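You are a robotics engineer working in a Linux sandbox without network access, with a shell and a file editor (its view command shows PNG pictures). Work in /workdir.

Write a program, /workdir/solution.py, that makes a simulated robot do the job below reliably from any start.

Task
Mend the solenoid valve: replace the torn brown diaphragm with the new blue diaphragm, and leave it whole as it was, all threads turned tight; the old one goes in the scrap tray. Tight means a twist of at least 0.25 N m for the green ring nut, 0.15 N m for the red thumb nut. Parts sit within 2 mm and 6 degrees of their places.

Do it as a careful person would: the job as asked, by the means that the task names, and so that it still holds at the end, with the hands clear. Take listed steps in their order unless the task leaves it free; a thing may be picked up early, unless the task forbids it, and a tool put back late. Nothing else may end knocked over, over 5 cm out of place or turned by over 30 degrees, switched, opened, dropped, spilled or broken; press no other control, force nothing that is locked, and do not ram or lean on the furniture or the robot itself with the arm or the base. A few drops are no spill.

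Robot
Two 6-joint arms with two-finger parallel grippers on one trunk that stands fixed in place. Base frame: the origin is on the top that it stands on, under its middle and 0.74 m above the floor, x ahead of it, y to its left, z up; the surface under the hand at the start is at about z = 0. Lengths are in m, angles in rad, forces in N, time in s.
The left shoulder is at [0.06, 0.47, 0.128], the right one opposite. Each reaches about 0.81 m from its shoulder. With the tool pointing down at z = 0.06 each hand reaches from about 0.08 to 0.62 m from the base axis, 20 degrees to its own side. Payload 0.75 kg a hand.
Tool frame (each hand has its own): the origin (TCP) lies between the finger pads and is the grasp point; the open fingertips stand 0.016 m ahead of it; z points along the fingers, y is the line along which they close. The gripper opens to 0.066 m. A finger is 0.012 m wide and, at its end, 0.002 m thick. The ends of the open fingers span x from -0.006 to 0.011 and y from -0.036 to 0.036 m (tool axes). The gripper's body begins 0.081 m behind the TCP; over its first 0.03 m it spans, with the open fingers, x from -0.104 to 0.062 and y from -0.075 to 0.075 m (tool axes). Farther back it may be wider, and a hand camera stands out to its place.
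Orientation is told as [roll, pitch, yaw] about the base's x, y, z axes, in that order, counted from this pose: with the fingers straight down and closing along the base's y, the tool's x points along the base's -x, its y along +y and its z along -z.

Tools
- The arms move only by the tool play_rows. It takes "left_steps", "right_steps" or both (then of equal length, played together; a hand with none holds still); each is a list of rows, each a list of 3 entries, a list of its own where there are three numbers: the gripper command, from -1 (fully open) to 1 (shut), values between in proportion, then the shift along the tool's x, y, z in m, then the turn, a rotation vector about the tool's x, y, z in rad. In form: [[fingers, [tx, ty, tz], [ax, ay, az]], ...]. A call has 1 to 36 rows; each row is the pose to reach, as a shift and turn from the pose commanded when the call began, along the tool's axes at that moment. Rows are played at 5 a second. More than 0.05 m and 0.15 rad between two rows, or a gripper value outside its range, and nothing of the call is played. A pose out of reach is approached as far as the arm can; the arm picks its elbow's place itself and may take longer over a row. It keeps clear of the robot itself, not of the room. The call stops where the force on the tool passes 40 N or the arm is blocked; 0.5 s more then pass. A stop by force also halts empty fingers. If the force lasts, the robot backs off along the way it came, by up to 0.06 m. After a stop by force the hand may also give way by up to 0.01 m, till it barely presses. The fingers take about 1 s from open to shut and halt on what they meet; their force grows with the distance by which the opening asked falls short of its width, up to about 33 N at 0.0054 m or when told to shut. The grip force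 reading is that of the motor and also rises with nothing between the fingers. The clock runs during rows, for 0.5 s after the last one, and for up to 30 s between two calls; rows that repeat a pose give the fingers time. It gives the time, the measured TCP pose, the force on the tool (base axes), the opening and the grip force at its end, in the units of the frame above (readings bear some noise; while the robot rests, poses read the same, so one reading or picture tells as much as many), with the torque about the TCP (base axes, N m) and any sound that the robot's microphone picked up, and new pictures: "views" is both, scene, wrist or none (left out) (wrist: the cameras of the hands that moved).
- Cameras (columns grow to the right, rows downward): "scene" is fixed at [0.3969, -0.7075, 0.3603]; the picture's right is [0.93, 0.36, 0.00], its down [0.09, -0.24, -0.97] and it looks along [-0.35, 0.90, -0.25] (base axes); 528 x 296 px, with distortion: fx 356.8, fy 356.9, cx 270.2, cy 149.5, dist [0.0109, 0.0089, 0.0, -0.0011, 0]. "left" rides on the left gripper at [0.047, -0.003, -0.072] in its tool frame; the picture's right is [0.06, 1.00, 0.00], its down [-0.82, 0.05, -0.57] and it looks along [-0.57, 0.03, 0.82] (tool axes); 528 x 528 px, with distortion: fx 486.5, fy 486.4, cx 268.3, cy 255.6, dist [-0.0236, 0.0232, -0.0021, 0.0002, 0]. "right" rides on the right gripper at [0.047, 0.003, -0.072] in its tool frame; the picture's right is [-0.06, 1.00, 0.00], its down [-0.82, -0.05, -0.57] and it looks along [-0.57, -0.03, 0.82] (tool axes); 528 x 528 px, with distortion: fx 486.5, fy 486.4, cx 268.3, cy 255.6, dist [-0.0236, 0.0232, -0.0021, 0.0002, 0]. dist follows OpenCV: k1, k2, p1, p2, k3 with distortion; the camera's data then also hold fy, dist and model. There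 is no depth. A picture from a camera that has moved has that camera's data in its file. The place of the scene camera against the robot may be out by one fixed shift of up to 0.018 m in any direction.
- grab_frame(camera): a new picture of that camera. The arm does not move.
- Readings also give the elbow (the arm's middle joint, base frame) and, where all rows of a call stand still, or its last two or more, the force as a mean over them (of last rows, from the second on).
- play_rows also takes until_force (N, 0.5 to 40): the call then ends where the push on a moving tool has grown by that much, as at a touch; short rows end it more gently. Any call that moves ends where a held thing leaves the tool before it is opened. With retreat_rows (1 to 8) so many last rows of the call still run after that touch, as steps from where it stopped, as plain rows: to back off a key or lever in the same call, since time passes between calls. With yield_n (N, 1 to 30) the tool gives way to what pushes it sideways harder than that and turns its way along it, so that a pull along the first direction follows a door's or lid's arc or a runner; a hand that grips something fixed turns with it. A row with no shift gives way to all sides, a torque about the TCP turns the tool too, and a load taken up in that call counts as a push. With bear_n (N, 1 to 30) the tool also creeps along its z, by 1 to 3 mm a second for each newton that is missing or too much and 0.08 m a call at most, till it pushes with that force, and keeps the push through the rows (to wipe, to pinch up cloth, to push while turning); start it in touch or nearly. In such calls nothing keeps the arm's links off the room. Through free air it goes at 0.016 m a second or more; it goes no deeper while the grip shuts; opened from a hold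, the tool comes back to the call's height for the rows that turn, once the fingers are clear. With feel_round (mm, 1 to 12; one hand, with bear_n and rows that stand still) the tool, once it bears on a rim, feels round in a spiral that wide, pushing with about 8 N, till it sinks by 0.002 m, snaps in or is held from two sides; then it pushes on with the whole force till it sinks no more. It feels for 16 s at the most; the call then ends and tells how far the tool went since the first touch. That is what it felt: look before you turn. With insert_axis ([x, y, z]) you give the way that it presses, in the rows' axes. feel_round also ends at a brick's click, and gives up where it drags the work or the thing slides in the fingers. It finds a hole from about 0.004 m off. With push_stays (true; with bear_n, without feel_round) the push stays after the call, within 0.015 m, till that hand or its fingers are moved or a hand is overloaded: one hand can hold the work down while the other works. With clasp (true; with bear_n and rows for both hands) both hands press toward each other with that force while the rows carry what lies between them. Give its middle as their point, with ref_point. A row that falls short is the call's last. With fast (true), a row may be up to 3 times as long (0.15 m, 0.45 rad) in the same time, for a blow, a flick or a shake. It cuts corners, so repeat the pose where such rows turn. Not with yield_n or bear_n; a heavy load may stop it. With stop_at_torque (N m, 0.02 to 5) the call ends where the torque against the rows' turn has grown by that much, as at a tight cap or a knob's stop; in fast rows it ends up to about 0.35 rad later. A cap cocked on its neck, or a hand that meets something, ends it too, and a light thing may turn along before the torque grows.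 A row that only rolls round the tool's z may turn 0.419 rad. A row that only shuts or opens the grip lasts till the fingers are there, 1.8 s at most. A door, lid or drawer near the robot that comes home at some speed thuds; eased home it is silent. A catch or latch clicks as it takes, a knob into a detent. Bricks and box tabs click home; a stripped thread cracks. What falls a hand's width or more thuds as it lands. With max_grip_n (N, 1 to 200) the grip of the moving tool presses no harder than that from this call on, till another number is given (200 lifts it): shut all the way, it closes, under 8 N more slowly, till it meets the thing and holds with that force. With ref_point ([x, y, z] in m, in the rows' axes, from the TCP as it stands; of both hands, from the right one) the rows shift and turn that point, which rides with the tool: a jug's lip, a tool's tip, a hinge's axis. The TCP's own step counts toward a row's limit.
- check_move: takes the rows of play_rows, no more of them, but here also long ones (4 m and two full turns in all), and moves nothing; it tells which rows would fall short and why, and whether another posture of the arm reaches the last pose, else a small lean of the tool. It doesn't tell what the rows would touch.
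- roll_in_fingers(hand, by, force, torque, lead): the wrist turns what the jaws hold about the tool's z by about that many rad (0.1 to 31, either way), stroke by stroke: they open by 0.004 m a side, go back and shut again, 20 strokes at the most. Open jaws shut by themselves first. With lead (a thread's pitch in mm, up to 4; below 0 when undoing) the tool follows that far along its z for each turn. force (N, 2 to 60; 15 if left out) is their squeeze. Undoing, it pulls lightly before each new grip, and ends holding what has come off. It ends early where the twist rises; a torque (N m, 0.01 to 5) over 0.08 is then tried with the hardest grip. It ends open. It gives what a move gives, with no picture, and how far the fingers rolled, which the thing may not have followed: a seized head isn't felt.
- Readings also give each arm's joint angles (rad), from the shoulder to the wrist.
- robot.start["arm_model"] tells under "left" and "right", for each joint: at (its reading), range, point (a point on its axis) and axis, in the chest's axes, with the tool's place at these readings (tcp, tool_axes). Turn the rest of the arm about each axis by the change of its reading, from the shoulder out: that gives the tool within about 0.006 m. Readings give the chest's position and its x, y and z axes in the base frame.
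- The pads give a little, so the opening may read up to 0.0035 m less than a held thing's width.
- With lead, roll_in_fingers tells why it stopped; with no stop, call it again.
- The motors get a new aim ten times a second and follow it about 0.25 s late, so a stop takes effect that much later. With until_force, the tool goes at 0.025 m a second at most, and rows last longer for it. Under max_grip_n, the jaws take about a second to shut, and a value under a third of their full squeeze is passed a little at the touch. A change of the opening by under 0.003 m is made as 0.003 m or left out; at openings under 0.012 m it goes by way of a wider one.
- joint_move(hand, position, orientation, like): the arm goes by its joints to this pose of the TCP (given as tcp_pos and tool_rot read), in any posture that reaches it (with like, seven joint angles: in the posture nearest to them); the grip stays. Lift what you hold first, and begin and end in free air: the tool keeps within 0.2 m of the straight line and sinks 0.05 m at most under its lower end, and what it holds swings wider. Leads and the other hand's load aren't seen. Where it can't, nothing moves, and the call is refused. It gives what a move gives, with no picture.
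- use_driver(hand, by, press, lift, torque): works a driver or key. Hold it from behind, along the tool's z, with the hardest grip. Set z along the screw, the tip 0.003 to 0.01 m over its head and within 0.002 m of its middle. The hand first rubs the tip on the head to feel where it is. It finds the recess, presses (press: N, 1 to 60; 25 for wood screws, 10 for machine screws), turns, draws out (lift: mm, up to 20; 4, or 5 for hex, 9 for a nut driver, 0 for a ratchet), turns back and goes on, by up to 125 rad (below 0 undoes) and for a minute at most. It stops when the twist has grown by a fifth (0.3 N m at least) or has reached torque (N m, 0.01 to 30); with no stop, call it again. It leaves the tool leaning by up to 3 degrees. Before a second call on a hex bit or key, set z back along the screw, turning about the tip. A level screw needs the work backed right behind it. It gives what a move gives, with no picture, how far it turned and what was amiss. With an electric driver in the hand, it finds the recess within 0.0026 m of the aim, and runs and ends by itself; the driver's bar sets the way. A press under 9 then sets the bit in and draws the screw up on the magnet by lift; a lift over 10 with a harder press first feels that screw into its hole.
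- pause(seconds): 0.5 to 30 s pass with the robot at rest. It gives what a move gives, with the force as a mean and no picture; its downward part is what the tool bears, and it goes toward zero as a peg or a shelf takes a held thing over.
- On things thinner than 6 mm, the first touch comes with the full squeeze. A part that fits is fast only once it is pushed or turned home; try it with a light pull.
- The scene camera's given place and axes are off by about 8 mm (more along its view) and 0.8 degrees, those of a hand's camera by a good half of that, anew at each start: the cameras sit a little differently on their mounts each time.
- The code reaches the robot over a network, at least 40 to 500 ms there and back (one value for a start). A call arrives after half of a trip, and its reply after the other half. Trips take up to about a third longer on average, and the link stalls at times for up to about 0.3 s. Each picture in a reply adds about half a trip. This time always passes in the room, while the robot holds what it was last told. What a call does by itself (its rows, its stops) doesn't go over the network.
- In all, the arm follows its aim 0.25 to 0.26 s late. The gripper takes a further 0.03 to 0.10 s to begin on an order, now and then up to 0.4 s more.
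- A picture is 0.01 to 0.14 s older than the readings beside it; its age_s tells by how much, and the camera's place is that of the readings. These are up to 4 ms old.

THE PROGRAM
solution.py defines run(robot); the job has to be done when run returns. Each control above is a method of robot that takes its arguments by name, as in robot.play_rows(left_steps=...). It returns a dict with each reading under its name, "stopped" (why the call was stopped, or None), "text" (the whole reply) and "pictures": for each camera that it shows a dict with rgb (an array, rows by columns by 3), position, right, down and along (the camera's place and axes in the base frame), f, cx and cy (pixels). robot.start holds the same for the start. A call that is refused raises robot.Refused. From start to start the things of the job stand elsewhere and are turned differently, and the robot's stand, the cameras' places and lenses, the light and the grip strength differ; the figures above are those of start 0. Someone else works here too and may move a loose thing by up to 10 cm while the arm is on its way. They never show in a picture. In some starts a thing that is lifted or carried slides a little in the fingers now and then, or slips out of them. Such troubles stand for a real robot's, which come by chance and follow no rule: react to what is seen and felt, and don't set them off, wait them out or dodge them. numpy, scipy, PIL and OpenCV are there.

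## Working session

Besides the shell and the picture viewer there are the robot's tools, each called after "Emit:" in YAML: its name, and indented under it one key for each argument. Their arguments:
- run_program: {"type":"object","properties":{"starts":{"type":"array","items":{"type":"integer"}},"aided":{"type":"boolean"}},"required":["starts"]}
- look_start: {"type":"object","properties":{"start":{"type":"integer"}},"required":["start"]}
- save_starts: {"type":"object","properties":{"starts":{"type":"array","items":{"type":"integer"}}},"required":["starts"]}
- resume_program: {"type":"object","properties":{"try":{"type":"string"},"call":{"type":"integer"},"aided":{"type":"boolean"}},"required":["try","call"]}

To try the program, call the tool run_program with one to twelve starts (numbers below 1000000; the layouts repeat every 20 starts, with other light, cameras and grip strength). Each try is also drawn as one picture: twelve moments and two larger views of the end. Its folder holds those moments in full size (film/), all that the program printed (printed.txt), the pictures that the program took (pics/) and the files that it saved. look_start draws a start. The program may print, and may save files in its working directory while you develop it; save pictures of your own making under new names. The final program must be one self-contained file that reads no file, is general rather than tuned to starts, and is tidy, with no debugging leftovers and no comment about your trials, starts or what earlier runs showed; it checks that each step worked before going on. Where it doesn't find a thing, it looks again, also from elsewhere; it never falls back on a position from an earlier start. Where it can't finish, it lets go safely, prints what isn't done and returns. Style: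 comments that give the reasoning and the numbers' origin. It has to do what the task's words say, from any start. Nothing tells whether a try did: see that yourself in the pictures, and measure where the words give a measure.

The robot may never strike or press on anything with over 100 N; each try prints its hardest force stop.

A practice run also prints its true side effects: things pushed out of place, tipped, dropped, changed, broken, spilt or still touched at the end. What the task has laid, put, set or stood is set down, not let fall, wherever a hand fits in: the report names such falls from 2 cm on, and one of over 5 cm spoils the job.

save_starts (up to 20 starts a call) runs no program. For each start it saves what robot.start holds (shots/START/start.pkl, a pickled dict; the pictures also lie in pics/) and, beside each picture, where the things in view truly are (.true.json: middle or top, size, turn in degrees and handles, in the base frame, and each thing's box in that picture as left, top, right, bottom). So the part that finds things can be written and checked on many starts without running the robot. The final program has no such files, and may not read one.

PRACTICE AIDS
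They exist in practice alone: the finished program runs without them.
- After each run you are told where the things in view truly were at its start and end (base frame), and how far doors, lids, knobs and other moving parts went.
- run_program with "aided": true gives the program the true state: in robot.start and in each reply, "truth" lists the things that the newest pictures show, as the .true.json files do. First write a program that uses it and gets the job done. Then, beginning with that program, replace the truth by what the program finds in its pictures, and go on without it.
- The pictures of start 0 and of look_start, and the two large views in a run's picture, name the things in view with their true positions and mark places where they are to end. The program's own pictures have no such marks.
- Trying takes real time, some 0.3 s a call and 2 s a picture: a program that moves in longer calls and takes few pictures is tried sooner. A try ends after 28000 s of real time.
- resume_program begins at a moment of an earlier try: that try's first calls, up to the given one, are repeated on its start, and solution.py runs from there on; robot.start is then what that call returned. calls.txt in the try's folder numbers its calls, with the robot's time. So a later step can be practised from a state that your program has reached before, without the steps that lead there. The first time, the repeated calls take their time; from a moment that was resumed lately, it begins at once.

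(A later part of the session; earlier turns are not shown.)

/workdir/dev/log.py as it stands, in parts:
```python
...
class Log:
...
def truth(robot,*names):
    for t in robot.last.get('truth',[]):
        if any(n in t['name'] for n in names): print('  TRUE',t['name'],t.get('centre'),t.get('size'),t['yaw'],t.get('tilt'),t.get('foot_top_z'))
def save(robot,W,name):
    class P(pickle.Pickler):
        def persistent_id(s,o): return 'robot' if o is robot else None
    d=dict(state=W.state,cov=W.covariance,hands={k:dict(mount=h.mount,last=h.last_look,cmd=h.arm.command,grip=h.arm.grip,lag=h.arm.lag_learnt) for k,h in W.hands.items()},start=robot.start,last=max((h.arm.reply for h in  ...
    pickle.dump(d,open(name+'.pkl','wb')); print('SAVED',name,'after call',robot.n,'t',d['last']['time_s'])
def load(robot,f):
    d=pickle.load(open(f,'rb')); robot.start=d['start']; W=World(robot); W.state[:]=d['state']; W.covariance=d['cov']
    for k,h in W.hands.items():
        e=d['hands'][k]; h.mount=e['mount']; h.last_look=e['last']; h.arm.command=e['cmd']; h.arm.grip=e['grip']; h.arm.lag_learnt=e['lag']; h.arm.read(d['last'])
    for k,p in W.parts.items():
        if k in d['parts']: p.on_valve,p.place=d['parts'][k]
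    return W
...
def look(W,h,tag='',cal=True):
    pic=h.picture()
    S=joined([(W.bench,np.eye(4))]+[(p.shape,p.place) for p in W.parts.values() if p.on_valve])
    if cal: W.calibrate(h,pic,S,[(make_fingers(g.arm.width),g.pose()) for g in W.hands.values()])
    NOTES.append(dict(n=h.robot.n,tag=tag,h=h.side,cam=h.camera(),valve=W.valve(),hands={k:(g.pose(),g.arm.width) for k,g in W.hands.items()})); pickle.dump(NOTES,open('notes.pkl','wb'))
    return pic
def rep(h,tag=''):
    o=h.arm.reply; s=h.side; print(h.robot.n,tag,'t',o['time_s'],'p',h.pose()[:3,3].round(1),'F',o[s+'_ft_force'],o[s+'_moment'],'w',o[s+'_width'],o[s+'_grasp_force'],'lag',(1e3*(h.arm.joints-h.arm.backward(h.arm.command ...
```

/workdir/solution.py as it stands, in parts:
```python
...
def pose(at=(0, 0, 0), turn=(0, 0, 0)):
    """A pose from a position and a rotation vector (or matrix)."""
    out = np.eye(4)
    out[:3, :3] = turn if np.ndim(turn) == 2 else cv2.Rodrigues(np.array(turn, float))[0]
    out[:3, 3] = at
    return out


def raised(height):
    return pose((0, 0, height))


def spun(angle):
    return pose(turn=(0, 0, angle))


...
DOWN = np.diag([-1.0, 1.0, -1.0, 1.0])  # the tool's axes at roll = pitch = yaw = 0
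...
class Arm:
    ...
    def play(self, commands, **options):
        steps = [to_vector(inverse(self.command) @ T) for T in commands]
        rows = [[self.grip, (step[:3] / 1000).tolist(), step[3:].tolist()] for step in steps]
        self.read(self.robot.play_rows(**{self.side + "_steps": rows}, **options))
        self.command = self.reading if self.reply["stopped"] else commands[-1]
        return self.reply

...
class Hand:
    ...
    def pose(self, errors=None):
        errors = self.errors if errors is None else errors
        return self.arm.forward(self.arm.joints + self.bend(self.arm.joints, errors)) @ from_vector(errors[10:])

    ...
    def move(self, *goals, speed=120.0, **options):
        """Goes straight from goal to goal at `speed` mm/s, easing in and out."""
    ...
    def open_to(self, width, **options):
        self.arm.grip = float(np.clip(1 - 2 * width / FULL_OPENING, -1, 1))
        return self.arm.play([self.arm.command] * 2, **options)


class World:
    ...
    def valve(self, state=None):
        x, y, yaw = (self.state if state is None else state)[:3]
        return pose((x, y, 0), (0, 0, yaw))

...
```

```bash
cd /workdir && cat src/e_arm.py src/f_world.py
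```

```text
# ----------------------------------------------------------------------------
# The arms
# ----------------------------------------------------------------------------

# Link sizes, from robot.start["arm_model"].
UPPER_ARM = np.array([59.55, 0.0, 300.0])
FOREARM = 300.0
HAND = 199.7
DOWN = np.diag([-1.0, 1.0, -1.0, 1.0])  # the tool's axes at roll = pitch = yaw = 0
FULL_OPENING = 66.0


def pitched(angle):
    return pose(turn=(0, angle, 0))


class Arm:
    """One arm as its motors know it: readings, commands and the friction between the two."""

    def __init__(self, robot, side):
        self.robot, self.side = robot, side
        model = robot.start["arm_model"][side]
        self.sense = np.sign(model["axis"][0][2])
        self.shoulder = 1000 * (np.array(model["point"][1]) + [0, 0, robot.start["chest position"][2]])
        self.limits = np.delete(model["range"], 2, axis=0)
        self.grip = -1.0
        self.lag_learnt = np.zeros((2, 6))
        self.read(robot.start)
        self.command = self.forward(self.joints)

    def frames(self, q):
        """The frames of shoulder, elbow, wrist (before and after its pitch) and tool."""
        shoulder = pose(self.shoulder) @ spun(self.sense * q[0]) @ pitched(q[1])
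        elbow = shoulder @ pose(UPPER_ARM, (0, q[2], 0))
        wrist = elbow @ pose((0, 0, FOREARM), (0, 0, self.sense * q[3]))
        return shoulder, elbow, wrist, wrist @ pitched(q[4]) @ pose((0, 0, HAND), (0, 0, self.sense * q[5]))

    def forward(self, q):
        return self.frames(q)[-1]

    def backward(self, T):
        """The elbow-up joint angles for a tool pose."""
        wrist = T[:3, 3] - HAND * T[:3, 2] - self.shoulder
        upper, crook = np.linalg.norm(UPPER_ARM), np.arctan2(UPPER_ARM[0], UPPER_ARM[2])
        bend = np.arccos(np.clip((wrist @ wrist - upper ** 2 - FOREARM ** 2) / (2 * upper * FOREARM), -1, 1))
        waist = np.arctan2(wrist[1], wrist[0])
        slope = (np.arctan2(np.hypot(*wrist[:2]), wrist[2])
                 - np.arctan2(FOREARM * np.sin(bend), upper + FOREARM * np.cos(bend)))
        rest = inverse(spun(waist) @ pitched(slope + bend)) @ T
        roll, pitch = np.arctan2(rest[1, 2], rest[0, 2]), np.arccos(np.clip(rest[2, 2], -1, 1))
        twist = np.arctan2(rest[2, 1], -rest[2, 0])
        return np.array([self.sense * waist, slope - crook, bend + crook, self.sense * roll, pitch,
                         self.sense * twist])

    def levers(self, q):
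        """The lever (in m) on which the hand's weight acts at each joint."""
        shoulder, elbow, wrist, tool = self.frames(q)
        weight = apply(tool, (0, 0, -HAND / 2))
        joints = ((shoulder, 1, 1), (elbow, 1, 1), (wrist, 2, self.sense), (wrist, 1, 1))
        return np.r_[0, [sign * F[:3, axis] @ np.cross(UP, weight - F[:3, 3]) for F, axis, sign in joints], 0] / 1000

    def lags(self, q):
        """Reading minus command for each joint, while it turns up (first row) or down (second row)."""
        usual = np.array([[-4, 4, -8, -3, -3, -5], [4, 95 * self.levers(q)[1], 13, 3, 9, 6]]) / 1000
        return usual + self.lag_learnt

    def read(self, reply):
        self.reply = reply
        turn = Rotation.from_euler("xyz", reply[self.side + "_tool_rot"]).as_matrix()
        self.reading = pose(1000 * np.array(reply[self.side + "_tcp_pos"]), turn) @ DOWN
        self.joints = self.backward(self.reading)
        self.width = 1000 * reply[self.side + "_width"]
        return reply

    def jump(self, q):
        """Goes by the joints, in free air. Afterwards the commanded pose is known exactly."""
        T = self.forward(q)
        self.read(self.robot.joint_move(
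            hand=self.side, position=(T[:3, 3] / 1000).tolist(), like=np.insert(q, 2, 0.0).tolist(),
            orientation=Rotation.from_matrix((T @ DOWN)[:3, :3]).as_euler("xyz").tolist()))
        self.command = T

    def play(self, commands, **options):
        steps = [to_vector(inverse(self.command) @ T) for T in commands]
        rows = [[self.grip, (step[:3] / 1000).tolist(), step[3:].tolist()] for step in steps]
        self.read(self.robot.play_rows(**{self.side + "_steps": rows}, **options))
        self.command = self.reading if self.reply["stopped"] else commands[-1]
        return self.reply

    def follow(self, path, **options):
        """Takes the readings along a path of joint angles.

        A joint sticks until its command leads it by its lag. So the first row takes up that slack in the
        way that each joint is to turn, and a joint that turns round later gets the other lag.
        """
        path = np.vstack([self.joints, path])
        turns = np.diff(path, axis=0)
        lag = self.joints - self.backward(self.command)
        commands = []
        for q, turn in zip(path, np.vstack([turns[:1], turns])):
            up, down = self.lags(q)
            lag = np.clip(lag - (down - up) * turn / 0.0012, up, down)
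            commands.append(self.forward(q - lag))
        for first in range(0, len(commands), 36):
            last = first + 36 >= len(commands)
            if self.play(commands[first:first + 36], **(options if last else {}))["stopped"]:
                break
        return self.reply

    def learn_lags(self, before, turn):
        """After a free move: a joint that was turning to its end shows the lag for that way."""
        lag, expected = self.joints - self.backward(self.command), self.lags(self.joints)
        for j in range(6):
            way = int(turn[j] < 0)
            miss = (lag[j] - expected[way, j]) * (1 if way else -1)
            moved = (self.joints[j] - before[j]) * np.sign(turn[j]) > 0.0015
            if abs(turn[j]) > 0.0008 and (moved or miss > 0):
                self.lag_learnt[way, j] += (0.5 if moved else 0.8) * np.clip(lag[j] - expected[way, j], -0.008, 0.008)
        self.lag_learnt = np.clip(self.lag_learnt, -0.02, 0.02)


# ----------------------------------------------------------------------------
# Where the hands truly are
# ----------------------------------------------------------------------------

class Hand:
    """An arm with its camera, as it truly stands. `errors` is its share of the calibration's state."""

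    # Joint offsets (up to 3 degrees), joint sag per m of lever, and what these two leave unexplained
    # at the tool: about 1 mm and 0.2 degrees, which changes slowly with the posture.
    SPREAD = np.r_[[0.03] * 6, 0.02, 0.06, 0.03, 0.06, [0.9] * 3, [0.004] * 3]
    USUAL = np.r_[[0] * 6, 0, 0.03, 0, -0.08, [0] * 6]

    def __init__(self, robot, side, errors):
        self.robot, self.side, self.errors = robot, side, errors
        self.arm = Arm(robot, side)
        self.mount = inverse(self.arm.reading) @ Picture(robot.start["pictures"][side]).told_pose
        self.last_look = self.arm.reading

    def bend(self, q, errors):
        return errors[:6] + np.r_[0, errors[6:10], 0] * self.arm.levers(q)

    def pose(self, errors=None):
        errors = self.errors if errors is None else errors
        return self.arm.forward(self.arm.joints + self.bend(self.arm.joints, errors)) @ from_vector(errors[10:])

    def camera(self):
        return self.pose() @ self.mount

    def joints_for(self, T):
        q = self.arm.backward(T @ inverse(from_vector(self.errors[10:])))
        return q - self.bend(q - self.bend(q, self.errors), self.errors)

    def picture(self):
        return Picture(self.robot.grab_frame(camera=self.side)["pictures"][self.side])

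    def move(self, *goals, speed=120.0, **options):
        """Goes straight from goal to goal at `speed` mm/s, easing in and out."""
        stops = [self.pose(), *goals]
        legs = [(b[:3, 3] - a[:3, 3], rotvec(inverse(a) @ b)) for a, b in zip(stops, stops[1:])]
        # Rows last 0.2 s and may turn by 0.15 rad; easing and the lags take a third of that.
        ends = np.cumsum([0] + [max(np.linalg.norm(shift) / (0.2 * speed), np.linalg.norm(turn) / 0.1, 1e-3)
                                for shift, turn in legs])
        rows = int(np.ceil(ends[-1])) + (2 if ends[-1] > 1 else 0)
        pace = np.minimum(np.minimum(np.arange(rows) + 1.5, rows - np.arange(rows) - 0.4) / 2.5, 1)
        path = []
        for at in np.cumsum(pace) / pace.sum() * ends[-1]:
            i = min(np.searchsorted(ends, at) - 1, len(legs) - 1)
            part = (at - ends[i]) / (ends[i + 1] - ends[i])
            path.append(self.joints_for(pose(part * legs[i][0]) @ stops[i] @ pose(turn=part * legs[i][1])))
        before = self.arm.joints
        reply = self.arm.follow(path, **options)
        self.arm.learn_lags(before, path[-1] - ([before] + path)[max(rows - 2, 0)])
        return reply

    def miss(self, goal):
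        return self.pose()[:3, 3] - goal[:3, 3]

    def settle(self, goal, across=0.35, height=0.8):
        for _ in range(6):
            miss = self.miss(goal)
            if np.hypot(*miss[:2]) < across and abs(miss[2]) < height:
                return True
            self.move(goal, speed=25)
        return False

    def open_to(self, width, **options):
        self.arm.grip = float(np.clip(1 - 2 * width / FULL_OPENING, -1, 1))
        return self.arm.play([self.arm.command] * 2, **options)


class World:
    """Where things are. A Kalman filter joins all views of the valve into its place and the arms' errors."""

    def __init__(self, robot):
        self.state = np.r_[0.0, 0.0, 0.0, Hand.USUAL, Hand.USUAL]
        self.covariance = np.diag(np.r_[20.0, 20.0, 0.08, Hand.SPREAD, Hand.SPREAD] ** 2)
        self.slots = {"left": slice(3, 19), "right": slice(19, 35)}
        self.hands = {side: Hand(robot, side, self.state[slot]) for side, slot in self.slots.items()}
        self.bench = make_bench()
        self.parts = make_parts()

    def valve(self, state=None):
        x, y, yaw = (self.state if state is None else state)[:3]
        return pose((x, y, 0), (0, 0, yaw))

    def calibrate(self, hand, picture, shape, others):
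        """Fits the valve in a hand's picture, and corrects the state by it."""
        slot = self.slots[hand.side]
        local = np.arange(slot.stop - 6, slot.stop)
        moved = to_vector(inverse(hand.last_look) @ hand.arm.reading)
        kept = np.exp(-np.linalg.norm(moved[:3]) / 400 - np.linalg.norm(moved[3:]) / 1.5 - 0.01)
        hand.last_look = hand.arm.reading
        self.state[local] *= kept
        self.covariance[local] *= kept
        self.covariance[:, local] *= kept
        self.covariance[local, local] += (1 - kept ** 2) * Hand.SPREAD[10:] ** 2

        def seen(state):
            return inverse(hand.pose(state[slot]) @ hand.mount) @ self.valve(state)

        back = inverse(seen(self.state))
        H = np.zeros((6, len(self.state)))
        for i in np.r_[0:3, slot]:
            H[:, i] = to_vector(back @ seen(self.state + 1e-5 * np.eye(len(self.state))[i])) / 1e-5
        spread = H @ self.covariance @ H.T
        doubt = np.sqrt(np.trace(spread[:3, :3]))
        reaches = (100, 40, 14, 4) if doubt > 15 else (30, 12, 4) if doubt > 4 else (10, 4)
        fit = fit_shape(shape, self.valve(), spread, [(picture, hand.camera(), others)], reaches)
        step = to_vector(inverse(self.valve()) @ fit.pose)
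        print(' cal', hand.side, '%.1f %.2f' % (doubt, fit.score), fit.count, step[:3].round(1), (step[3:] / DEG).round(2))
        if fit.good(0.55, 40):
            gain = self.covariance @ H.T @ np.linalg.inv(spread)
            self.state += gain @ step
            self.covariance -= gain @ (spread - np.linalg.inv(np.linalg.inv(spread) + fit.information)) @ gain.T
        return fit
```

```bash
cd /workdir && cat dev/log.py dev/e4.py dev/e5.py dev/viz.py dev/mont.py
```

```text
import pickle,os,time
np.set_printoptions(precision=3,suppress=True,linewidth=200)
class Log:
    def __init__(s,robot):
        s.r=robot; s.start=robot.start; s.Refused=robot.Refused; s.f=open('log.pkl','wb'); s.n=0; s.last=robot.start
        pickle.dump(('start',{},robot.start),s.f)
    def __getattr__(s,name):
        if name.startswith('__'): raise AttributeError(name)
        def f(**k):
            o=getattr(s.r,name)(**k)
            s.n+=1; s.last=o
            pickle.dump((name,k,o),s.f); s.f.flush()
            if o.get('stopped'): print('STOPPED',s.n,o['stopped'])
            extra=[l for l in o['text'].split('\n') if not l.startswith(('time_s','left_','right_','chest','taken','pictures','left joints','right joints','stops so','stopped'))]
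            if extra: print('TEXT',s.n,extra)
            return o
        return f
def truth(robot,*names):
    for t in robot.last.get('truth',[]):
        if any(n in t['name'] for n in names): print('  TRUE',t['name'],t.get('centre'),t.get('size'),t['yaw'],t.get('tilt'),t.get('foot_top_z'))
def save(robot,W,name):
    class P(pickle.Pickler):
        def persistent_id(s,o): return 'robot' if o is robot else None
    d=dict(state=W.state,cov=W.covariance,hands={k:dict(mount=h.mount,last=h.last_look,cmd=h.arm.command,grip=h.arm.grip,lag=h.arm.lag_learnt) for k,h in W.hands.items()},start=robot.start,last=max((h.arm.reply for h in W.hands.values()),key=lambda o:o['time_s']),parts={k:(p.on_valve,p.place) for k,p in W.parts.items()})
    pickle.dump(d,open(name+'.pkl','wb')); print('SAVED',name,'after call',robot.n,'t',d['last']['time_s'])
def load(robot,f):
    d=pickle.load(open(f,'rb')); robot.start=d['start']; W=World(robot); W.state[:]=d['state']; W.covariance=d['cov']
    for k,h in W.hands.items():
        e=d['hands'][k]; h.mount=e['mount']; h.last_look=e['last']; h.arm.command=e['cmd']; h.arm.grip=e['grip']; h.arm.lag_learnt=e['lag']; h.arm.read(d['last'])
    for k,p in W.parts.items():
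        if k in d['parts']: p.on_valve,p.place=d['parts'][k]
    return W
def viewpose(h,target,dist,az,el):
    T=spun(az)@pitched(el-55*DEG)@DOWN; C=T@h.mount
    return pose(np.array(target)-dist*C[:3,2]-C[:3,3])@T
NOTES=[]
def look(W,h,tag='',cal=True):
    pic=h.picture()
    S=joined([(W.bench,np.eye(4))]+[(p.shape,p.place) for p in W.parts.values() if p.on_valve])
    if cal: W.calibrate(h,pic,S,[(make_fingers(g.arm.width),g.pose()) for g in W.hands.values()])
    NOTES.append(dict(n=h.robot.n,tag=tag,h=h.side,cam=h.camera(),valve=W.valve(),hands={k:(g.pose(),g.arm.width) for k,g in W.hands.items()})); pickle.dump(NOTES,open('notes.pkl','wb'))
    return pic
def rep(h,tag=''):
    o=h.arm.reply; s=h.side; print(h.robot.n,tag,'t',o['time_s'],'p',h.pose()[:3,3].round(1),'F',o[s+'_ft_force'],o[s+'_moment'],'w',o[s+'_width'],o[s+'_grasp_force'],'lag',(1e3*(h.arm.joints-h.arm.backward(h.arm.command))).round())
def run(robot):
    robot=Log(robot)
    T={t['name']:t for t in robot.start['truth']}
    W=World(robot); t=T['green ring nut']; W.state[:3]=t['centre'][0]*1e3,t['centre'][1]*1e3,t['yaw']*DEG
    W.covariance[:3,:3]*=1e-6
    for h in W.hands.values():
        f=fit_shape(make_fingers(h.arm.width),np.eye(4),[4,3,5,.004,.004,.004],[(Picture(robot.start['pictures'][h.side]),h.mount,[])],(70,30,12,4)); h.mount=inverse(f.pose)@h.mount; print(f.score,to_vector(f.pose))
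    L,R=W.hands['left'],W.hands['right']; v=W.valve()[:3,3]
    for h,s in ((R,-1),(L,1)):
        h.arm.jump(h.joints_for(viewpose(h,v+[0,0,50],330,-s*1.5,50*DEG))); look(W,h)
        for d,az,el in ((260,1.0,60),(260,1.9,45),(300,1.45,20)):
            h.move(viewpose(h,v+[0,0,80],d,-s*az,el*DEG)); look(W,h)
    G=lambda z,yaw=-np.pi/2:pose(v+[0,0,z])@spun(yaw)@DOWN
    L.move(pose((0,100,0))@G(200),G(200)); L.settle(G(200)); look(W,L)
    rng=np.random.default_rng(0)
    for i in range(6):
        g=pose(rng.normal(size=3)*[10,10,5])@G(200); print('goal'); L.move(g); L.settle(g)
        g=raised(-30)@g; print('down'); L.move(g,speed=30); L.settle(g)
        if i%3==0: look(W,L)
    L.move(G(165)); L.settle(G(165)); look(W,L); look(W,R)
    print(W.state[3:].reshape(2,-1)); print(L.arm.lag_learnt*1e3)
    save(robot,W,'s0')
def roll(L,d,rate=0.1,**k):
    A=L.arm; n=int(np.ceil(abs(d)/rate)); return A.play([A.command@spun(d*i/n) for i in range(1,n+1)],**k)
def run(robot):
    robot=Log(robot); W=load(robot,'/workdir/runs/008_start1/s0.pkl')
    L=W.hands['left']; R=W.hands['right']; A=L.arm
    v=W.valve()[:3,3]
    G=lambda z,yaw=-np.pi/2:pose(v+[0,0,z])@spun(yaw)@DOWN
    g=G(142,-2.3)
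    L.move(raised(20)@g); look(W,L); L.move(g,speed=20); L.settle(g,0.6,1); rep(L)
    L.open_to(0,max_grip_n=25); rep(L); look(W,L); look(W,R)
    for d in (0.02,0.02,0.02,0.04,0.1,0.3,1.0):
        roll(L,-d); rep(L); truth(robot,'thumb')
    look(W,R); truth(robot,'thumb','coil','bonnet')
    for i in range(3):
        L.open_to(34); roll(L,1.5,0.4); L.open_to(0); roll(L,-1.5,0.3); rep(L); look(W,R); truth(robot,'thumb','coil','bonnet')
    look(W,L)
    save(robot,W,'s1')
import sys,glob,pickle,os
os.environ["OMP_NUM_THREADS"]=os.environ["OPENBLAS_NUM_THREADS"]="1"
sys.path.insert(0,'/workdir/dev')
import base
from base import readlog
for f in sorted(glob.glob('/workdir/src/*.py')): exec(compile(open(f).read(),f,'exec'))
def draw(pic,scene,which=None,k=1.5,reach=4,crop=None,text=None):
    im=(255*(np.clip(pic.rgb,0,255)/255)**0.75).astype(np.uint8)[:,:,::-1]
    im=cv2.resize(im,None,fx=k,fy=k,interpolation=cv2.INTER_CUBIC)
    for i in (range(len(scene)) if which is None else which):
        e=Edges(pic,*scene[i],scene[:i]+scene[i+1:],reach)
        ok=((e.weight>0.25)&(abs(e.offset)<1.6)).any(1)
        for p,o in zip(e.pixels,ok): cv2.circle(im,tuple(np.rint(((p+0.5)*k-0.5)*16).astype(int)),16,(0,255,0) if o else (255,0,255),-1,cv2.LINE_AA,4)
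    if pic.size[0]==pic.size[1]: im=im[::-1,::-1]
    im=np.ascontiguousarray(im)
    if crop: im=np.ascontiguousarray(im[int(crop[1]*k):int(crop[1]*k)+int(crop[3]*k),int(crop[0]*k):int(crop[0]*k)+int(crop[2]*k)])
    if text: cv2.putText(im,text,(4,14),0,0.5,(0,255,255),1)
    return im
def show(ims,cols=3,f='/workdir/tmp/a.png'):
    ims=list(ims)
    while len(ims)%cols: ims.append(np.zeros_like(ims[0]))
    cv2.imwrite(f,np.vstack([np.hstack(ims[i:i+cols]) for i in range(0,len(ims),cols)]))
def toolpose(o,h): return pose(1000*np.array(o[h+'_tcp_pos']),base.rpy2R(o[h+'_tool_rot']))
def shots(run):
    out=[];last=None
    for n,(name,k,o) in enumerate(readlog(run+'/log.pkl')):
        if 'left_tcp_pos' in o: last=o
        for h,c in o.get('pictures',{}).items():
            if h!='scene': out.append(dict(n=n,h=h,pic=Picture(c),o=last,truth=o.get('truth'),q=base.joints(last,h),tool=toolpose(last,h),w=1000*last[h+'_width']))
    return out
def bundle(make,P,free,items,iters=3,reach=4,prior=3.0,verbose=True):
    "items: dicts with pic,T (shape in camera), others(fn), spread; refines the sizes P and each pose"
    for it in range(iters):
        S=make(P); Sd=[make({**P,k:P[k]+1e-3}) for k in free]
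        H=np.eye(len(free))/prior**2; g=np.zeros(len(free)); sc=[]
        for I in items:
            f=fit_shape(S,I['T'],I['spread'],[(I['pic'],np.eye(4),I['fing'])],(reach,)); I['T']=f.pose; I['fit']=f; sc.append(f.score)
            e=Edges(I['pic'],S,I['T'],I['fing'],reach)
            if e.count<20: continue
            eye=inverse(I['T'])[:3,3]; p0=S.outline(eye)[0]
            A=[]
            for s in Sd:
                p1=s.outline(eye)[0]
                A.append((((p1-p0)[e.index]/1e-3)*e.jacobian[:,:3]).sum(1) if len(p1)==len(p0) else np.zeros(e.count))
            A=np.array(A).T
            sh=e.weight*np.exp(-0.5*(e.offset/(reach/2.5))**2); sh/=sh.sum(1,keepdims=True)+0.1
            w=sh.sum(1); r=(sh*e.offset).sum(1); J=e.jacobian
            Hp=J.T@(J*w[:,None])+np.diag(1/(np.array(I['spread'])+1e-6)**2); B=A.T@(J*w[:,None])
            H+=A.T@(A*w[:,None])-B@np.linalg.solve(Hp,B.T); g+=A.T@r-B@np.linalg.solve(Hp,J.T@r)
        d=np.linalg.solve(H,g)
        for k,x in zip(free,d): P[k]+=x
        if verbose: print('iter',it,'score %.3f min %.2f'%(np.mean(sc),min(sc)),'max step %.2f'%abs(d).max())
    return P
def fmt(P): return ', '.join('%s=%.2f'%kv for kv in P.items())
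import sys,numpy as np,cv2
# usage: mont.py cols size files...   (hand pictures are turned upright)
cols=int(sys.argv[1]); size=int(sys.argv[2]); fs=sys.argv[3:]
ims=[]
for f in fs:
    im=cv2.imread(f)
    if 'scene' not in f and 'film' not in f: im=im[::-1,::-1]
    h,w=im.shape[:2]; k=size/max(h,w)
    im=cv2.resize(im,None,fx=k,fy=k,interpolation=cv2.INTER_CUBIC if k>1 else cv2.INTER_AREA)
    im=(255*(im/255.)**0.75).astype(np.uint8)
    c=np.zeros((size,size,3),np.uint8); c[:im.shape[0],:im.shape[1]]=im[:size,:size]
    cv2.putText(c,f.split('/')[-1][:-4],(4,14),0,0.5,(0,255,255),1); ims.append(c)
while len(ims)%cols: ims.append(np.zeros_like(ims[0]))
cv2.imwrite('/workdir/tmp/a.png',np.vstack([np.hstack(ims[i:i+cols]) for i in range(0,len(ims),cols)]))
```

```bash
cd /workdir && cat runs/011_start1/printed.txt | cut -c1-260; tail -5 runs/011_start1/calls.txt; head -3 runs/011_start1/calls.txt; ls runs/011_start1 runs/011_start1/pics
```

```text
 cal left 1.6 0.84 671 [-0.8  0.   0.4] [-0.09  0.14  0.04]
7  t 121.9 p [249.6  -0.2 142.2] F [-1.0, 5.3, -5.8] [-0.43, -0.07, -0.04] w 0.0661 0.1 lag [-2. 33.  6.  3.  1. -3.]
8  t 124.2 p [249.7  -0.2 142.3] F [1.0, -0.7, 0.1] [0.25, 0.21, 0.01] w 0.0235 21.8 lag [ 0. 33.  5. -1.  2.  1.]
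 cal left 0.6 0.83 524 [ 0.1 -0.2  0.2] [-0.11 -0.08  0.01]
 cal right 0.4 0.89 585 [ 0.3 -0.3 -0.2] [-0.02 -0.02  0.02]
11  t 125.7 p [249.6  -0.4 142.2] F [6.4, -16.1, 3.2] [0.44, 0.04, -0.03] w 0.0235 21.9 lag [ 0. 33.  5. -2.  2. -3.]
  TRUE red thumb nut [0.25, 0.0, 0.13] [0.025, 0.024, 0.013] -90.0 0 [0.123, 0.136]
12  t 126.4 p [249.6  -0.4 142.2] F [6.5, -16.0, 3.7] [0.42, 0.18, -0.06] w 0.0232 21.2 lag [ 0. 33.  5. -2.  2. -4.]
  TRUE red thumb nut [0.25, 0.0, 0.13] [0.025, 0.024, 0.013] -90.0 0 [0.123, 0.136]
13  t 127.2 p [249.5  -0.5 142.1] F [5.9, -15.5, 3.8] [0.47, 0.08, -0.12] w 0.0232 21.7 lag [ 0. 33.  5. -2.  1. -6.]
  TRUE red thumb nut [0.25, 0.0, 0.13] [0.025, 0.024, 0.013] -90.0 0 [0.123, 0.136]
14  t 127.9 p [249.4  -0.8 142.2] F [5.0, -10.7, 1.4] [0.19, 0.1, -0.15] w 0.023 21.5 lag [  1.  34.   4.  -2.   2. -10.]
  TRUE red thumb nut [0.25, 0.0, 0.13] [0.025, 0.024, 0.013] -90.0 0 [0.123, 0.136]
15  t 128.7 p [249.5  -0.8 142.2] F [1.7, 0.2, -0.5] [-0.26, 0.01, -0.22] w 0.023 20.9 lag [  1.  33.   5.  -3.   1. -11.]
  TRUE red thumb nut [0.25, 0.0, 0.13] [0.025, 0.024, 0.013] -85.0 0 [0.123, 0.136]
16  t 129.9 p [249.8  -1.  142.2] F [1.8, -1.5, -0.7] [0.3, 0.27, -0.02] w 0.023 20.6 lag [ 1. 33.  5. -3. -1. -4.]
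  TRUE red thumb nut [0.25, 0.0, 0.13] [0.025, 0.024, 0.013] -68.0 0 [0.124, 0.137]
17  t 132.5 p [250.9  -1.2 142.1] F [4.2, -9.8, 2.5] [-0.34, -0.29, -0.09] w 0.023 20.5 lag [-0. 33.  6. -6. -2. -6.]
  TRUE red thumb nut [0.25, 0.0, 0.13] [0.025, 0.024, 0.013] -11.0 0 [0.124, 0.137]
 cal right 0.4 0.88 589 [ 0.1 -0.   0.1] [ 0.    0.01 -0.  ]
  TRUE grey valve bonnet [0.25, 0.0, 0.097] [0.052, 0.052, 0.071] -90.0 0 [0.061, 0.132]
  TRUE solenoid coil [0.25, -0.009, 0.11] [0.052, 0.031, 0.026] -90.0 0 [0.097, 0.124]
  TRUE red thumb nut [0.25, 0.0, 0.13] [0.025, 0.024, 0.013] -11.0 0 [0.124, 0.137]
22  t 138.2 p [250.7  -0.9 140.5] F [3.9, -4.9, -0.1] [-0.39, -0.18, -0.09] w 0.0238 22.4 lag [-1. 32. 14. -3. -9. -9.]
 cal right 0.4 0.87 588 [ 0.1 -0.   0.1] [ 0.01  0.01 -0.  ]
  TRUE grey valve bonnet [0.25, 0.0, 0.097] [0.052, 0.052, 0.071] -90.0 0 [0.061, 0.132]
  TRUE solenoid coil [0.25, -0.009, 0.11] [0.052, 0.031, 0.026] -90.0 0 [0.097, 0.124]
  TRUE red thumb nut [0.25, 0.0, 0.131] [0.025, 0.024, 0.013] 75.0 0 [0.124, 0.137]
27  t 144.2 p [250.5  -0.5 141.5] F [-1.2, 6.3, -2.0] [-0.34, -0.26, -0.09] w 0.0235 22.5 lag [ -1.  33.   8.  -2.  -0. -12.]
 cal right 0.4 0.87 586 [0.1 0.  0.1] [ 0.  0. -0.]
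  TRUE grey valve bonnet [0.25, 0.0, 0.097] [0.052, 0.052, 0.071] -90.0 0 [0.061, 0.132]
  TRUE solenoid coil [0.25, -0.009, 0.11] [0.052, 0.031, 0.026] -90.0 0 [0.097, 0.124]
  TRUE red thumb nut [0.25, 0.0, 0.131] [0.025, 0.024, 0.013] 162.0 0 [0.124, 0.137]
32  t 150.1 p [250.9  -1.1 141.7] F [1.3, -3.3, 0.4] [-0.26, -0.39, -0.05] w 0.0232 21.9 lag [-1. 33.  8. -4. -4. -9.]
 cal right 0.4 0.87 587 [0.1 0.  0. ] [ 0.01 -0.   -0.  ]
  TRUE grey valve bonnet [0.25, 0.0, 0.097] [0.052, 0.052, 0.071] -90.0 0 [0.061, 0.132]
  TRUE solenoid coil [0.25, -0.009, 0.11] [0.052, 0.031, 0.026] -90.0 0 [0.097, 0.124]
  TRUE red thumb nut [0.25, 0.0, 0.131] [0.025, 0.024, 0.013] -114.0 0 [0.125, 0.138]
 cal left 1.8 0.83 541 [-0.4  1.1  1.1] [ 0.17  0.4  -0.25]
SAVED s1 after call 34 t 150.1
127 147.0 s play_rows
128 148.6 s play_rows
129 150.1 s play_rows
130 150.2 s grab_frame
131 150.5 s grab_frame
1 2.1 s joint_move
2 2.1 s grab_frame
3 4.9 s play_rows
runs/011_start1:
calls.txt
film
film.png
log.pkl
notes.pkl
pics
printed.txt
s1.pkl
solution.py

runs/011_start1/pics:
117_right.json
117_right.png
119_left.json
119_left.png
128_left.json
128_left.png
129_right.json
129_right.png
138_right.json
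138_right.png
143_right.json
143_right.png
149_right.json
149_right.png
155_right.json
155_right.png
156_left.json
156_left.png
```

View /workdir/start0/pics/000_scene.png

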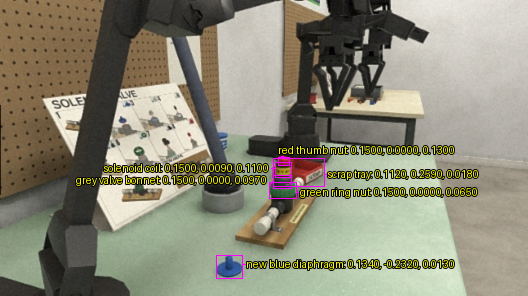

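```bash
cd /workdir && cat >> dev/log.py <<'EOF'
def roll(L,d,rate=0.1,dz=0,**k):
    A=L.arm; n=int(np.ceil(abs(d)/rate)); return A.play([A.command@pose((0,0,-dz*i/n),(0,0,d*i/n)) for i in range(1,n+1)],**k)
EOF
cat > dev/e6.py <<'EOF'
def run(robot):
    robot=Log(robot); W=load(robot,'/workdir/runs/011_start1/s1.pkl')
    L=W.hands['left']; R=W.hands['right']; A=L.arm
    print(A.limits, A.joints)
    v=W.valve()[:3,3]
    G=lambda z,yaw=-np.pi/2:pose(v+[0,0,z])@spun(yaw)@DOWN
    for i in range(10):
        L.open_to(34); roll(L,3.0,0.4); rep(L); L.open_to(0); roll(L,-3.0,0.4); rep(L); truth(robot,'thumb','coil')
        A.play([A.command@raised(-0.75)])
        if i%3==0: look(W,R)
    look(W,L)
    save(robot,W,'s2')
EOF
cat src/*.py dev/log.py dev/e6.py > solution.py
```

```text
(no output)
```

Emit:
resume_program:
  try: "runs/011_start1"
  call: 131
  aided: true

```text
start 1: the program ran to its end; ended at 229 s after 55 calls; force stops 0; side effects: tv nut is still touched; picture: runs/012_start1/film.png
truly, at the start (base frame, m): new blue diaphragm middle [0.289, 0.274, 0.013], turned 39.0 degrees; grey valve bonnet middle [0.25, 0.0, 0.097], turned -90.0 degrees; solenoid coil middle [0.25, -0.009, 0.11], turned -90.0 degrees; green ring nut middle [0.25, 0.0, 0.065], turned -90.0 degrees; red thumb nut middle [0.25, 0.0, 0.13], turned -90.0 degrees; scrap tray top [0.139, -0.252, 0.004], turned -56.0 degrees; leaflet middle [0.513, -0.024, 0.133], turned -110.0 degrees; scrap tray middle [0.139, -0.252, 0.018], turned -56.0 degrees
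truly, at the end (base frame, m): new blue diaphragm middle [0.289, 0.274, 0.013], turned 39.0 degrees; grey valve bonnet middle [0.25, 0.0, 0.097], turned -90.0 degrees; solenoid coil middle [0.25, -0.009, 0.11], turned -90.0 degrees; green ring nut middle [0.25, 0.0, 0.065], turned -90.0 degrees; red thumb nut middle [0.25, 0.0, 0.137], turned 151.0 degrees; scrap tray top [0.139, -0.252, 0.004], turned -56.0 degrees; scrap tray middle [0.139, -0.252, 0.018], turned -56.0 degrees; leaflet middle [0.513, -0.024, 0.133], turned -110.0 degrees
-7.2, 4.4] [-0.02, 0.06, -0.02] w 0.0232 22.4 lag [-1. 25.  6. -4.  1. -8.]
  TRUE solenoid coil [0.25, -0.009, 0.11] [0.052, 0.031, 0.026] -90.0 0 [0.097, 0.124]
  TRUE red thumb nut [0.25, 0.0, 0.134] [0.025, 0.024, 0.013] 20.0 0 [0.128, 0.141]
29  t 193.7 p [250.6  -1.2 148.5] F [5.4, -14.8, 4.3] [0.44, 0.22, 0.06] w 0.0342 0.0 lag [-1. 29.  1.  0.  4. 14.]
31  t 197.2 p [249.7   0.8 148.7] F [-3.2, 9.9, 0.9] [-0.3, -0.2, -0.04] w 0.0238 22.7 lag [ -1.  25.   7.  -4.   2. -13.]
  TRUE solenoid coil [0.25, -0.009, 0.11] [0.052, 0.031, 0.026] -90.0 0 [0.097, 0.124]
  TRUE red thumb nut [0.25, 0.0, 0.135] [0.025, 0.024, 0.013] -169.0 0 [0.128, 0.141]
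34  t 201.5 p [250.1  -1.2 150.6] F [3.7, -8.4, 3.0] [0.33, 0.19, 0.02] w 0.0339 0.0 lag [ 0. 27.  1. -1.  6. 14.]
36  t 205.0 p [249.6   0.3 151. ] F [1.6, -0.7, 0.3] [0.18, -0.01, 0.0] w 0.0235 22.7 lag [ -1.  24.   4.  -3.   3. -11.]
  TRUE solenoid coil [0.25, -0.009, 0.11] [0.052, 0.031, 0.026] -90.0 0 [0.097, 0.124]
  TRUE red thumb nut [0.25, 0.0, 0.135] [0.025, 0.024, 0.013] -1.0 0 [0.129, 0.142]
 cal right 0.4 0.84 581 [-0.  0.  0.] [0.01 0.   0.  ]
40  t 209.3 p [250.   -0.7 151.2] F [0.2, -0.1, -1.2] [0.32, 0.08, 0.02] w 0.0336 0.1 lag [-1. 25.  5.  2.  4.  9.]
42  t 212.9 p [250.   -0.1 152.1] F [-7.1, 18.7, -6.4] [-0.4, -0.43, -0.05] w 0.023 22.6 lag [ -0.  25.   2.  -6.   2. -13.]
  TRUE solenoid coil [0.25, -0.009, 0.11] [0.052, 0.031, 0.026] -90.0 0 [0.097, 0.124]
  TRUE red thumb nut [0.25, 0.0, 0.136] [0.025, 0.024, 0.013] 170.0 0 [0.129, 0.142]
45  t 216.9 p [249.9  -1.1 152.4] F [1.3, -1.1, -0.3] [-0.02, 0.09, 0.01] w 0.0339 0.1 lag [-0. 25.  3.  1.  4. 14.]
47  t 220.7 p [249.6   0.2 152.7] F [3.2, -6.1, 4.7] [0.41, 0.19, -0.03] w 0.0235 22.3 lag [-1. 23.  5. -2.  1. -5.]
  TRUE solenoid coil [0.25, -0.009, 0.11] [0.052, 0.031, 0.026] -90.0 0 [0.097, 0.124]
  TRUE red thumb nut [0.25, 0.0, 0.136] [0.025, 0.024, 0.013] -19.0 0 [0.13, 0.143]
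50  t 224.8 p [250.3  -0.7 152.3] F [4.1, -10.8, 2.6] [-0.01, -0.02, -0.01] w 0.0336 0.0 lag [-1. 24.  7.  1.  1. 14.]
52  t 228.3 p [249.8   0.2 152.6] F [0.4, 4.1, 0.6] [-0.43, -0.1, -0.08] w 0.0238 21.5 lag [ -1.  23.   7.  -4.  -1. -14.]
  TRUE solenoid coil [0.25, -0.009, 0.11] [0.052, 0.031, 0.026] -90.0 0 [0.097, 0.124]
  TRUE red thumb nut [0.25, 0.0, 0.137] [0.025, 0.024, 0.013] 151.0 0 [0.131, 0.144]
 cal right 0.4 0.83 600 [-0.  0.  0.] [0.01 0.   0.  ]
 cal left 0.5 0.75 539 [ 0.1 -0.  -0.5] [ 0.07 -0.07  0.11]
SAVED s2 after call 55 t 229.1
```

```bash
cd /workdir && head -30 runs/012_start1/printed.txt | cut -c1-200; tail -1 runs/012_start1/calls.txt; python dev/mont.py 3 520 runs/012_start1/pics/*.png
```

```text
[[-3.054  3.054]
 [-1.815  1.222]
 [ 0.035  3.107]
 [-3.054  3.054]
 [-1.833  2.199]
 [-3.054  3.054]] [ 1.216  0.555  1.054 -0.06   1.514  0.33 ]
2  t 153.9 p [250.2  -0.8 141.5] F [3.7, -10.6, 0.7] [0.28, 0.18, 0.04] w 0.0342 0.0 lag [-0. 33.  6.  1.  4. 11.]
4  t 157.7 p [249.8   0.2 142. ] F [2.5, -4.6, 0.8] [-0.2, -0.21, -0.03] w 0.023 22.8 lag [ -1.  31.   7.  -3.   1. -11.]
  TRUE solenoid coil [0.25, -0.009, 0.11] [0.052, 0.031, 0.026] -90.0 0 [0.097, 0.124]
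  TRUE red thumb nut [0.25, 0.0, 0.132] [0.025, 0.024, 0.013] 58.0 0 [0.125, 0.138]
 cal right 0.4 0.85 585 [ 0.  -0.1 -0. ] [-0.01 -0.    0.  ]
8  t 162.1 p [251.1  -0.9 143.3] F [4.5, -10.0, 1.2] [0.4, 0.05, 0.03] w 0.0342 0.0 lag [-1. 31.  6. -3.  1.  8.]
10  t 165.8 p [249.9   0.1 144.4] F [2.8, -3.6, 0.7] [0.02, -0.11, -0.03] w 0.0238 22.7 lag [ -0.  27.   8.  -5.  -2. -13.]
  TRUE solenoid coil [0.25, -0.009, 0.11] [0.052, 0.031, 0.026] -90.0 0 [0.097, 0.124]
  TRUE red thumb nut [0.25, 0.0, 0.132] [0.025, 0.024, 0.013] -131.0 0 [0.126, 0.139]
13  t 170.0 p [250.2  -0.7 144.5] F [0.6, 0.0, -2.5] [0.03, -0.08, 0.03] w 0.0339 0.0 lag [-1. 28.  9.  2. -0.  2.]
15  t 173.6 p [249.9   0.5 144.6] F [0.4, -1.3, -0.2] [0.08, -0.21, -0.02] w 0.0238 22.2 lag [-1. 28.  9. -4. -1. -9.]
  TRUE solenoid coil [0.25, -0.009, 0.11] [0.052, 0.031, 0.026] -90.0 0 [0.097, 0.124]
  TRUE red thumb nut [0.25, 0.0, 0.133] [0.025, 0.024, 0.013] 39.0 0 [0.126, 0.139]
18  t 177.8 p [249.7  -1.2 145.9] F [-0.5, 3.2, -3.3] [-0.18, 0.0, 0.0] w 0.0339 0.1 lag [ 1. 28.  6. -2.  1.  9.]
20  t 181.5 p [249.9   0.1 146.5] F [4.3, -8.1, 3.6] [0.13, -0.11, -0.03] w 0.023 22.1 lag [ -0.  28.   6.  -5.   1. -11.]
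  TRUE solenoid coil [0.25, -0.009, 0.11] [0.052, 0.031, 0.026] -90.0 0 [0.097, 0.124]
  TRUE red thumb nut [0.25, 0.0, 0.133] [0.025, 0.024, 0.013] -152.0 0 [0.127, 0.14]
 cal right 0.4 0.85 588 [-0.  0. -0.] [ 0. -0. -0.]
24  t 185.9 p [250.   -1.2 148.1] F [5.4, -11.1, 3.0] [0.41, 0.1, 0.02] w 0.0342 0.0 lag [-0. 29.  1.  0.  6. 16.]
26  t 189.6 p [250.2   0.4 148.3] F [3.8, -7.2, 4.4] [-0.02, 0.06, -0.02] w 0.0232 22.4 lag [-1. 25.  6. -4.  1. -8.]
  TRUE solenoid coil [0.25, -0.009, 0.11] [0.052, 0.031, 0.026] -90.0 0 [0.097, 0.124]
  TRUE red thumb nut [0.25, 0.0, 0.134] [0.025, 0.024, 0.013] 20.0 0 [0.128, 0.141]
29  t 193.7 p [250.6  -1.2 148.5] F [5.4, -14.8, 4.3] [0.44, 0.22, 0.06] w 0.0342 0.0 lag [-1. 29.  1.  0.  4. 14.]
31  t 197.2 p [249.7   0.8 148.7] F [-3.2, 9.9, 0.9] [-0.3, -0.2, -0.04] w 0.0238 22.7 lag [ -1.  25.   7.  -4.   2. -13.]
186 229.3 s grab_frame
```

View /workdir/tmp/a.png

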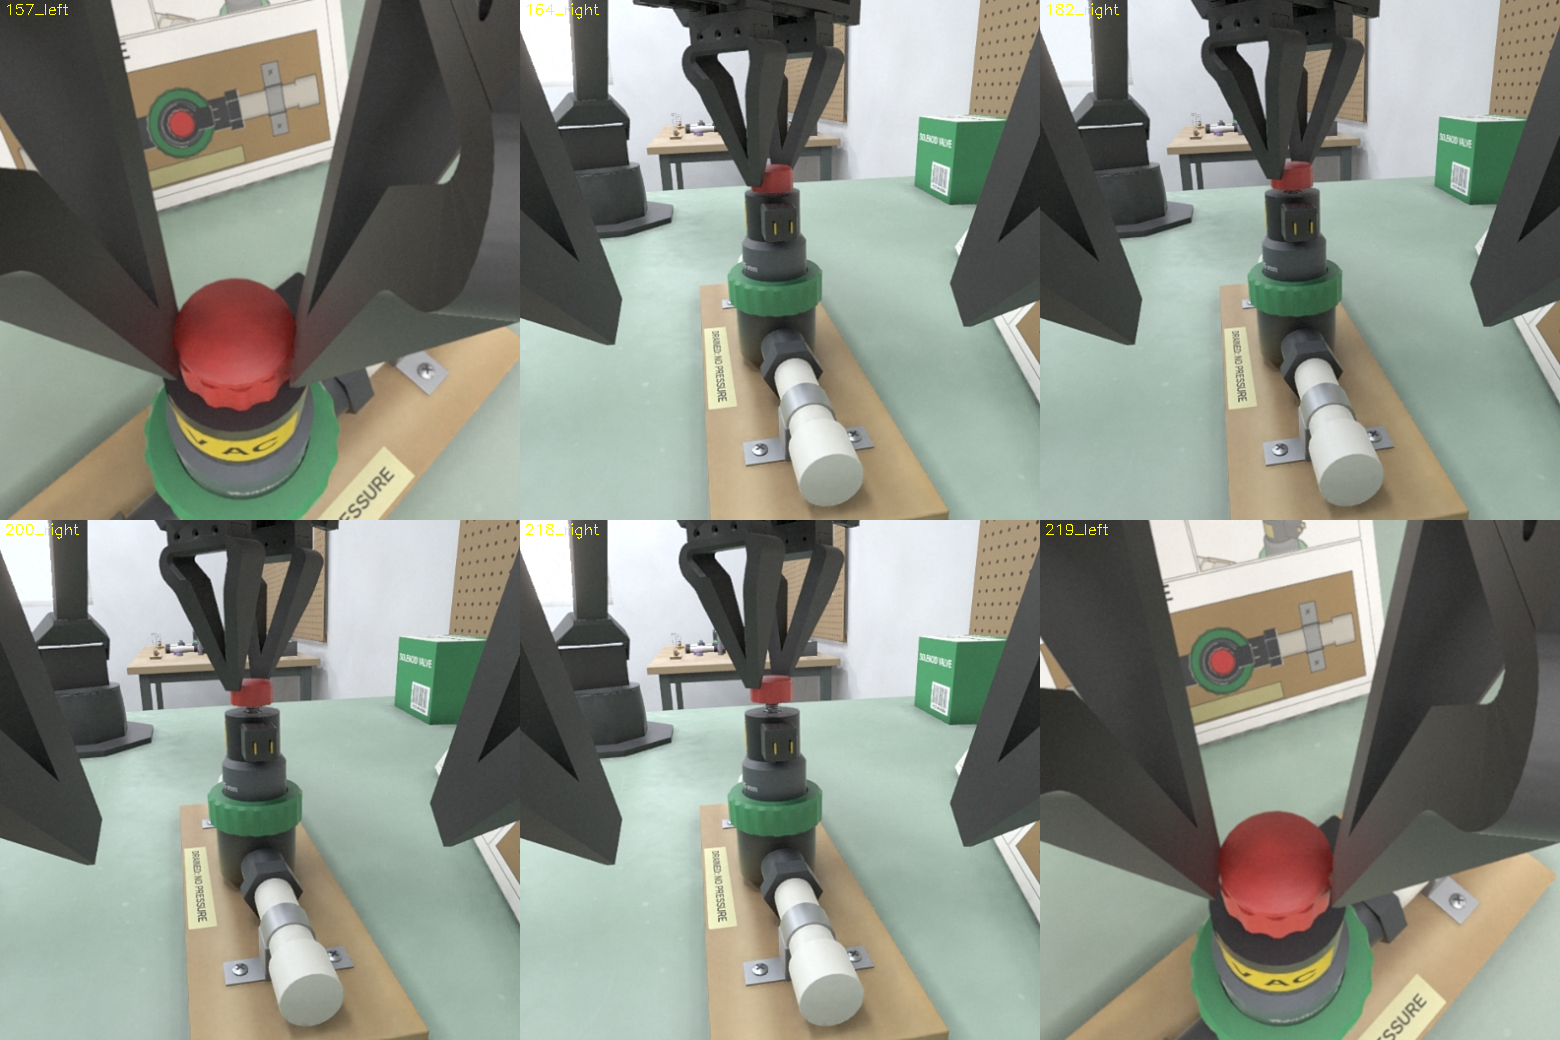

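```bash
cd /workdir && cat > dev/e7.py <<'EOF'
def run(robot):
    robot=Log(robot); W=load(robot,'/workdir/runs/012_start1/s2.pkl')
    L=W.hands['left']; R=W.hands['right']; A=L.arm
    v=W.valve()[:3,3]
    G=lambda z,yaw=-np.pi/2,at=v:pose((at[0],at[1],z))@spun(yaw)@DOWN
    for i in range(6):
        z=L.pose()[2,3]; c=A.command
        for dz in (4,8,12,16):
            A.play([raised(dz)@c]*2); rep(L,'pull %d'%dz)
        truth(robot,'thumb')
        if L.pose()[2,3]>z+4: break
        A.play([c]*2); L.open_to(34); L.move(G(175,-2.3)); L.move(G(150,-2.3),speed=20); L.open_to(0); roll(L,-1.5,0.4); rep(L); truth(robot,'thumb')
    W.parts['nut'].on_valve=False
    L.move(raised(30)@L.pose()); L.move(G(185)); look(W,R); look(W,L)
    P=(150,200)
    L.move(G(185,at=P),G(50,at=P)); look(W,L,cal=False); L.move(G(19,at=P),speed=20); rep(L); truth(robot,'thumb'); L.open_to(40); L.move(G(60,at=P)); look(W,L,cal=False); truth(robot,'thumb')
    L.open_to(50); L.move(G(185,at=P),G(185)); look(W,L); look(W,R)
    save(robot,W,'s3')
EOF
cat src/*.py dev/log.py dev/e7.py > solution.py
```

```text
(no output)
```

Emit:
resume_program:
  try: "runs/012_start1"
  call: 186
  aided: true

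```text
start 1: the program ran to its end; ended at 255 s after 18 calls; force stops 0; side effects: none; picture: runs/013_start1/film.png
truly, at the start (base frame, m): new blue diaphragm middle [0.289, 0.274, 0.013], turned 39.0 degrees; grey valve bonnet middle [0.25, 0.0, 0.097], turned -90.0 degrees; solenoid coil middle [0.25, -0.009, 0.11], turned -90.0 degrees; green ring nut middle [0.25, 0.0, 0.065], turned -90.0 degrees; red thumb nut middle [0.25, 0.0, 0.13], turned -90.0 degrees; scrap tray top [0.139, -0.252, 0.004], turned -56.0 degrees; leaflet middle [0.513, -0.024, 0.133], turned -110.0 degrees; scrap tray middle [0.139, -0.252, 0.018], turned -56.0 degrees
truly, at the end (base frame, m): new blue diaphragm middle [0.289, 0.274, 0.013], turned 39.0 degrees; grey valve bonnet middle [0.25, 0.0, 0.097], turned -90.0 degrees; solenoid coil middle [0.25, -0.009, 0.11], turned -90.0 degrees; green ring nut middle [0.25, 0.0, 0.065], turned -90.0 degrees; red thumb nut middle [0.25, 0.0, 0.137], turned 149.0 degrees; scrap tray top [0.139, -0.252, 0.004], turned -56.0 degrees; scrap tray middle [0.139, -0.252, 0.018], turned -56.0 degrees; leaflet middle [0.513, -0.024, 0.133], turned -110.0 degrees
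1 pull 4 t 230.4 p [250.    0.1 153.3] F [-6.8, 19.5, -13.2] [-0.54, -0.39, -0.06] w 0.0238 22.5 lag [ -1.  25.  20.  -3. -13.  -7.]
2 pull 8 t 231.3 p [250.    0.2 153.5] F [-8.0, 23.0, -15.2] [-0.54, -0.41, -0.05] w 0.0238 22.5 lag [ -1.  32.  20.  -3. -11.  -5.]
STOPPED 3 stopped in row 2 (left hand): the held thing left the tool; the commanded pose is now the measured one
3 pull 12 t 232.9 p [249.9   0.4 160.2] F [-0.1, -0.6, 0.4] [0.07, 0.11, -0.04] w 0.0 26.3 lag [0. 0. 0. 0. 0. 0.]
4 pull 16 t 233.8 p [249.6  -0.6 168.5] F [-1.9, 3.8, -10.5] [-0.38, -0.21, 0.02] w 0.0 25.7 lag [-1. 24. 10.  0. -4. -3.]
  TRUE red thumb nut [0.25, 0.0, 0.137] [0.025, 0.024, 0.013] 149.0 0 [0.131, 0.144]
 cal right 0.4 0.86 565 [ 0.1 -0.3 -0.1] [-0.02 -0.    0.  ]
 cal left 1.7 0.83 333 [ 0.3  0.2 -0.1] [-0.03 -0.03 -0.06]
11  t 246.1 p [150.9 197.   22.5] F [1.5, -2.5, 7.3] [0.42, 0.09, -0.02] w 0.0 25.7 lag [  5. -20.  -6.  -4.   0.   9.]
  TRUE red thumb nut [0.25, 0.0, 0.137] [0.025, 0.024, 0.013] 149.0 0 [0.131, 0.144]
  TRUE red thumb nut [0.25, 0.0, 0.137] [0.025, 0.024, 0.013] 149.0 0 [0.131, 0.144]
 cal left 0.7 0.86 577 [-0.1  0.3 -0.1] [0.04 0.02 0.06]
 cal right 0.4 0.86 565 [ 0. -0.  0.] [ 0.    0.01 -0.01]
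SAVED s3 after call 18 t 254.6
```

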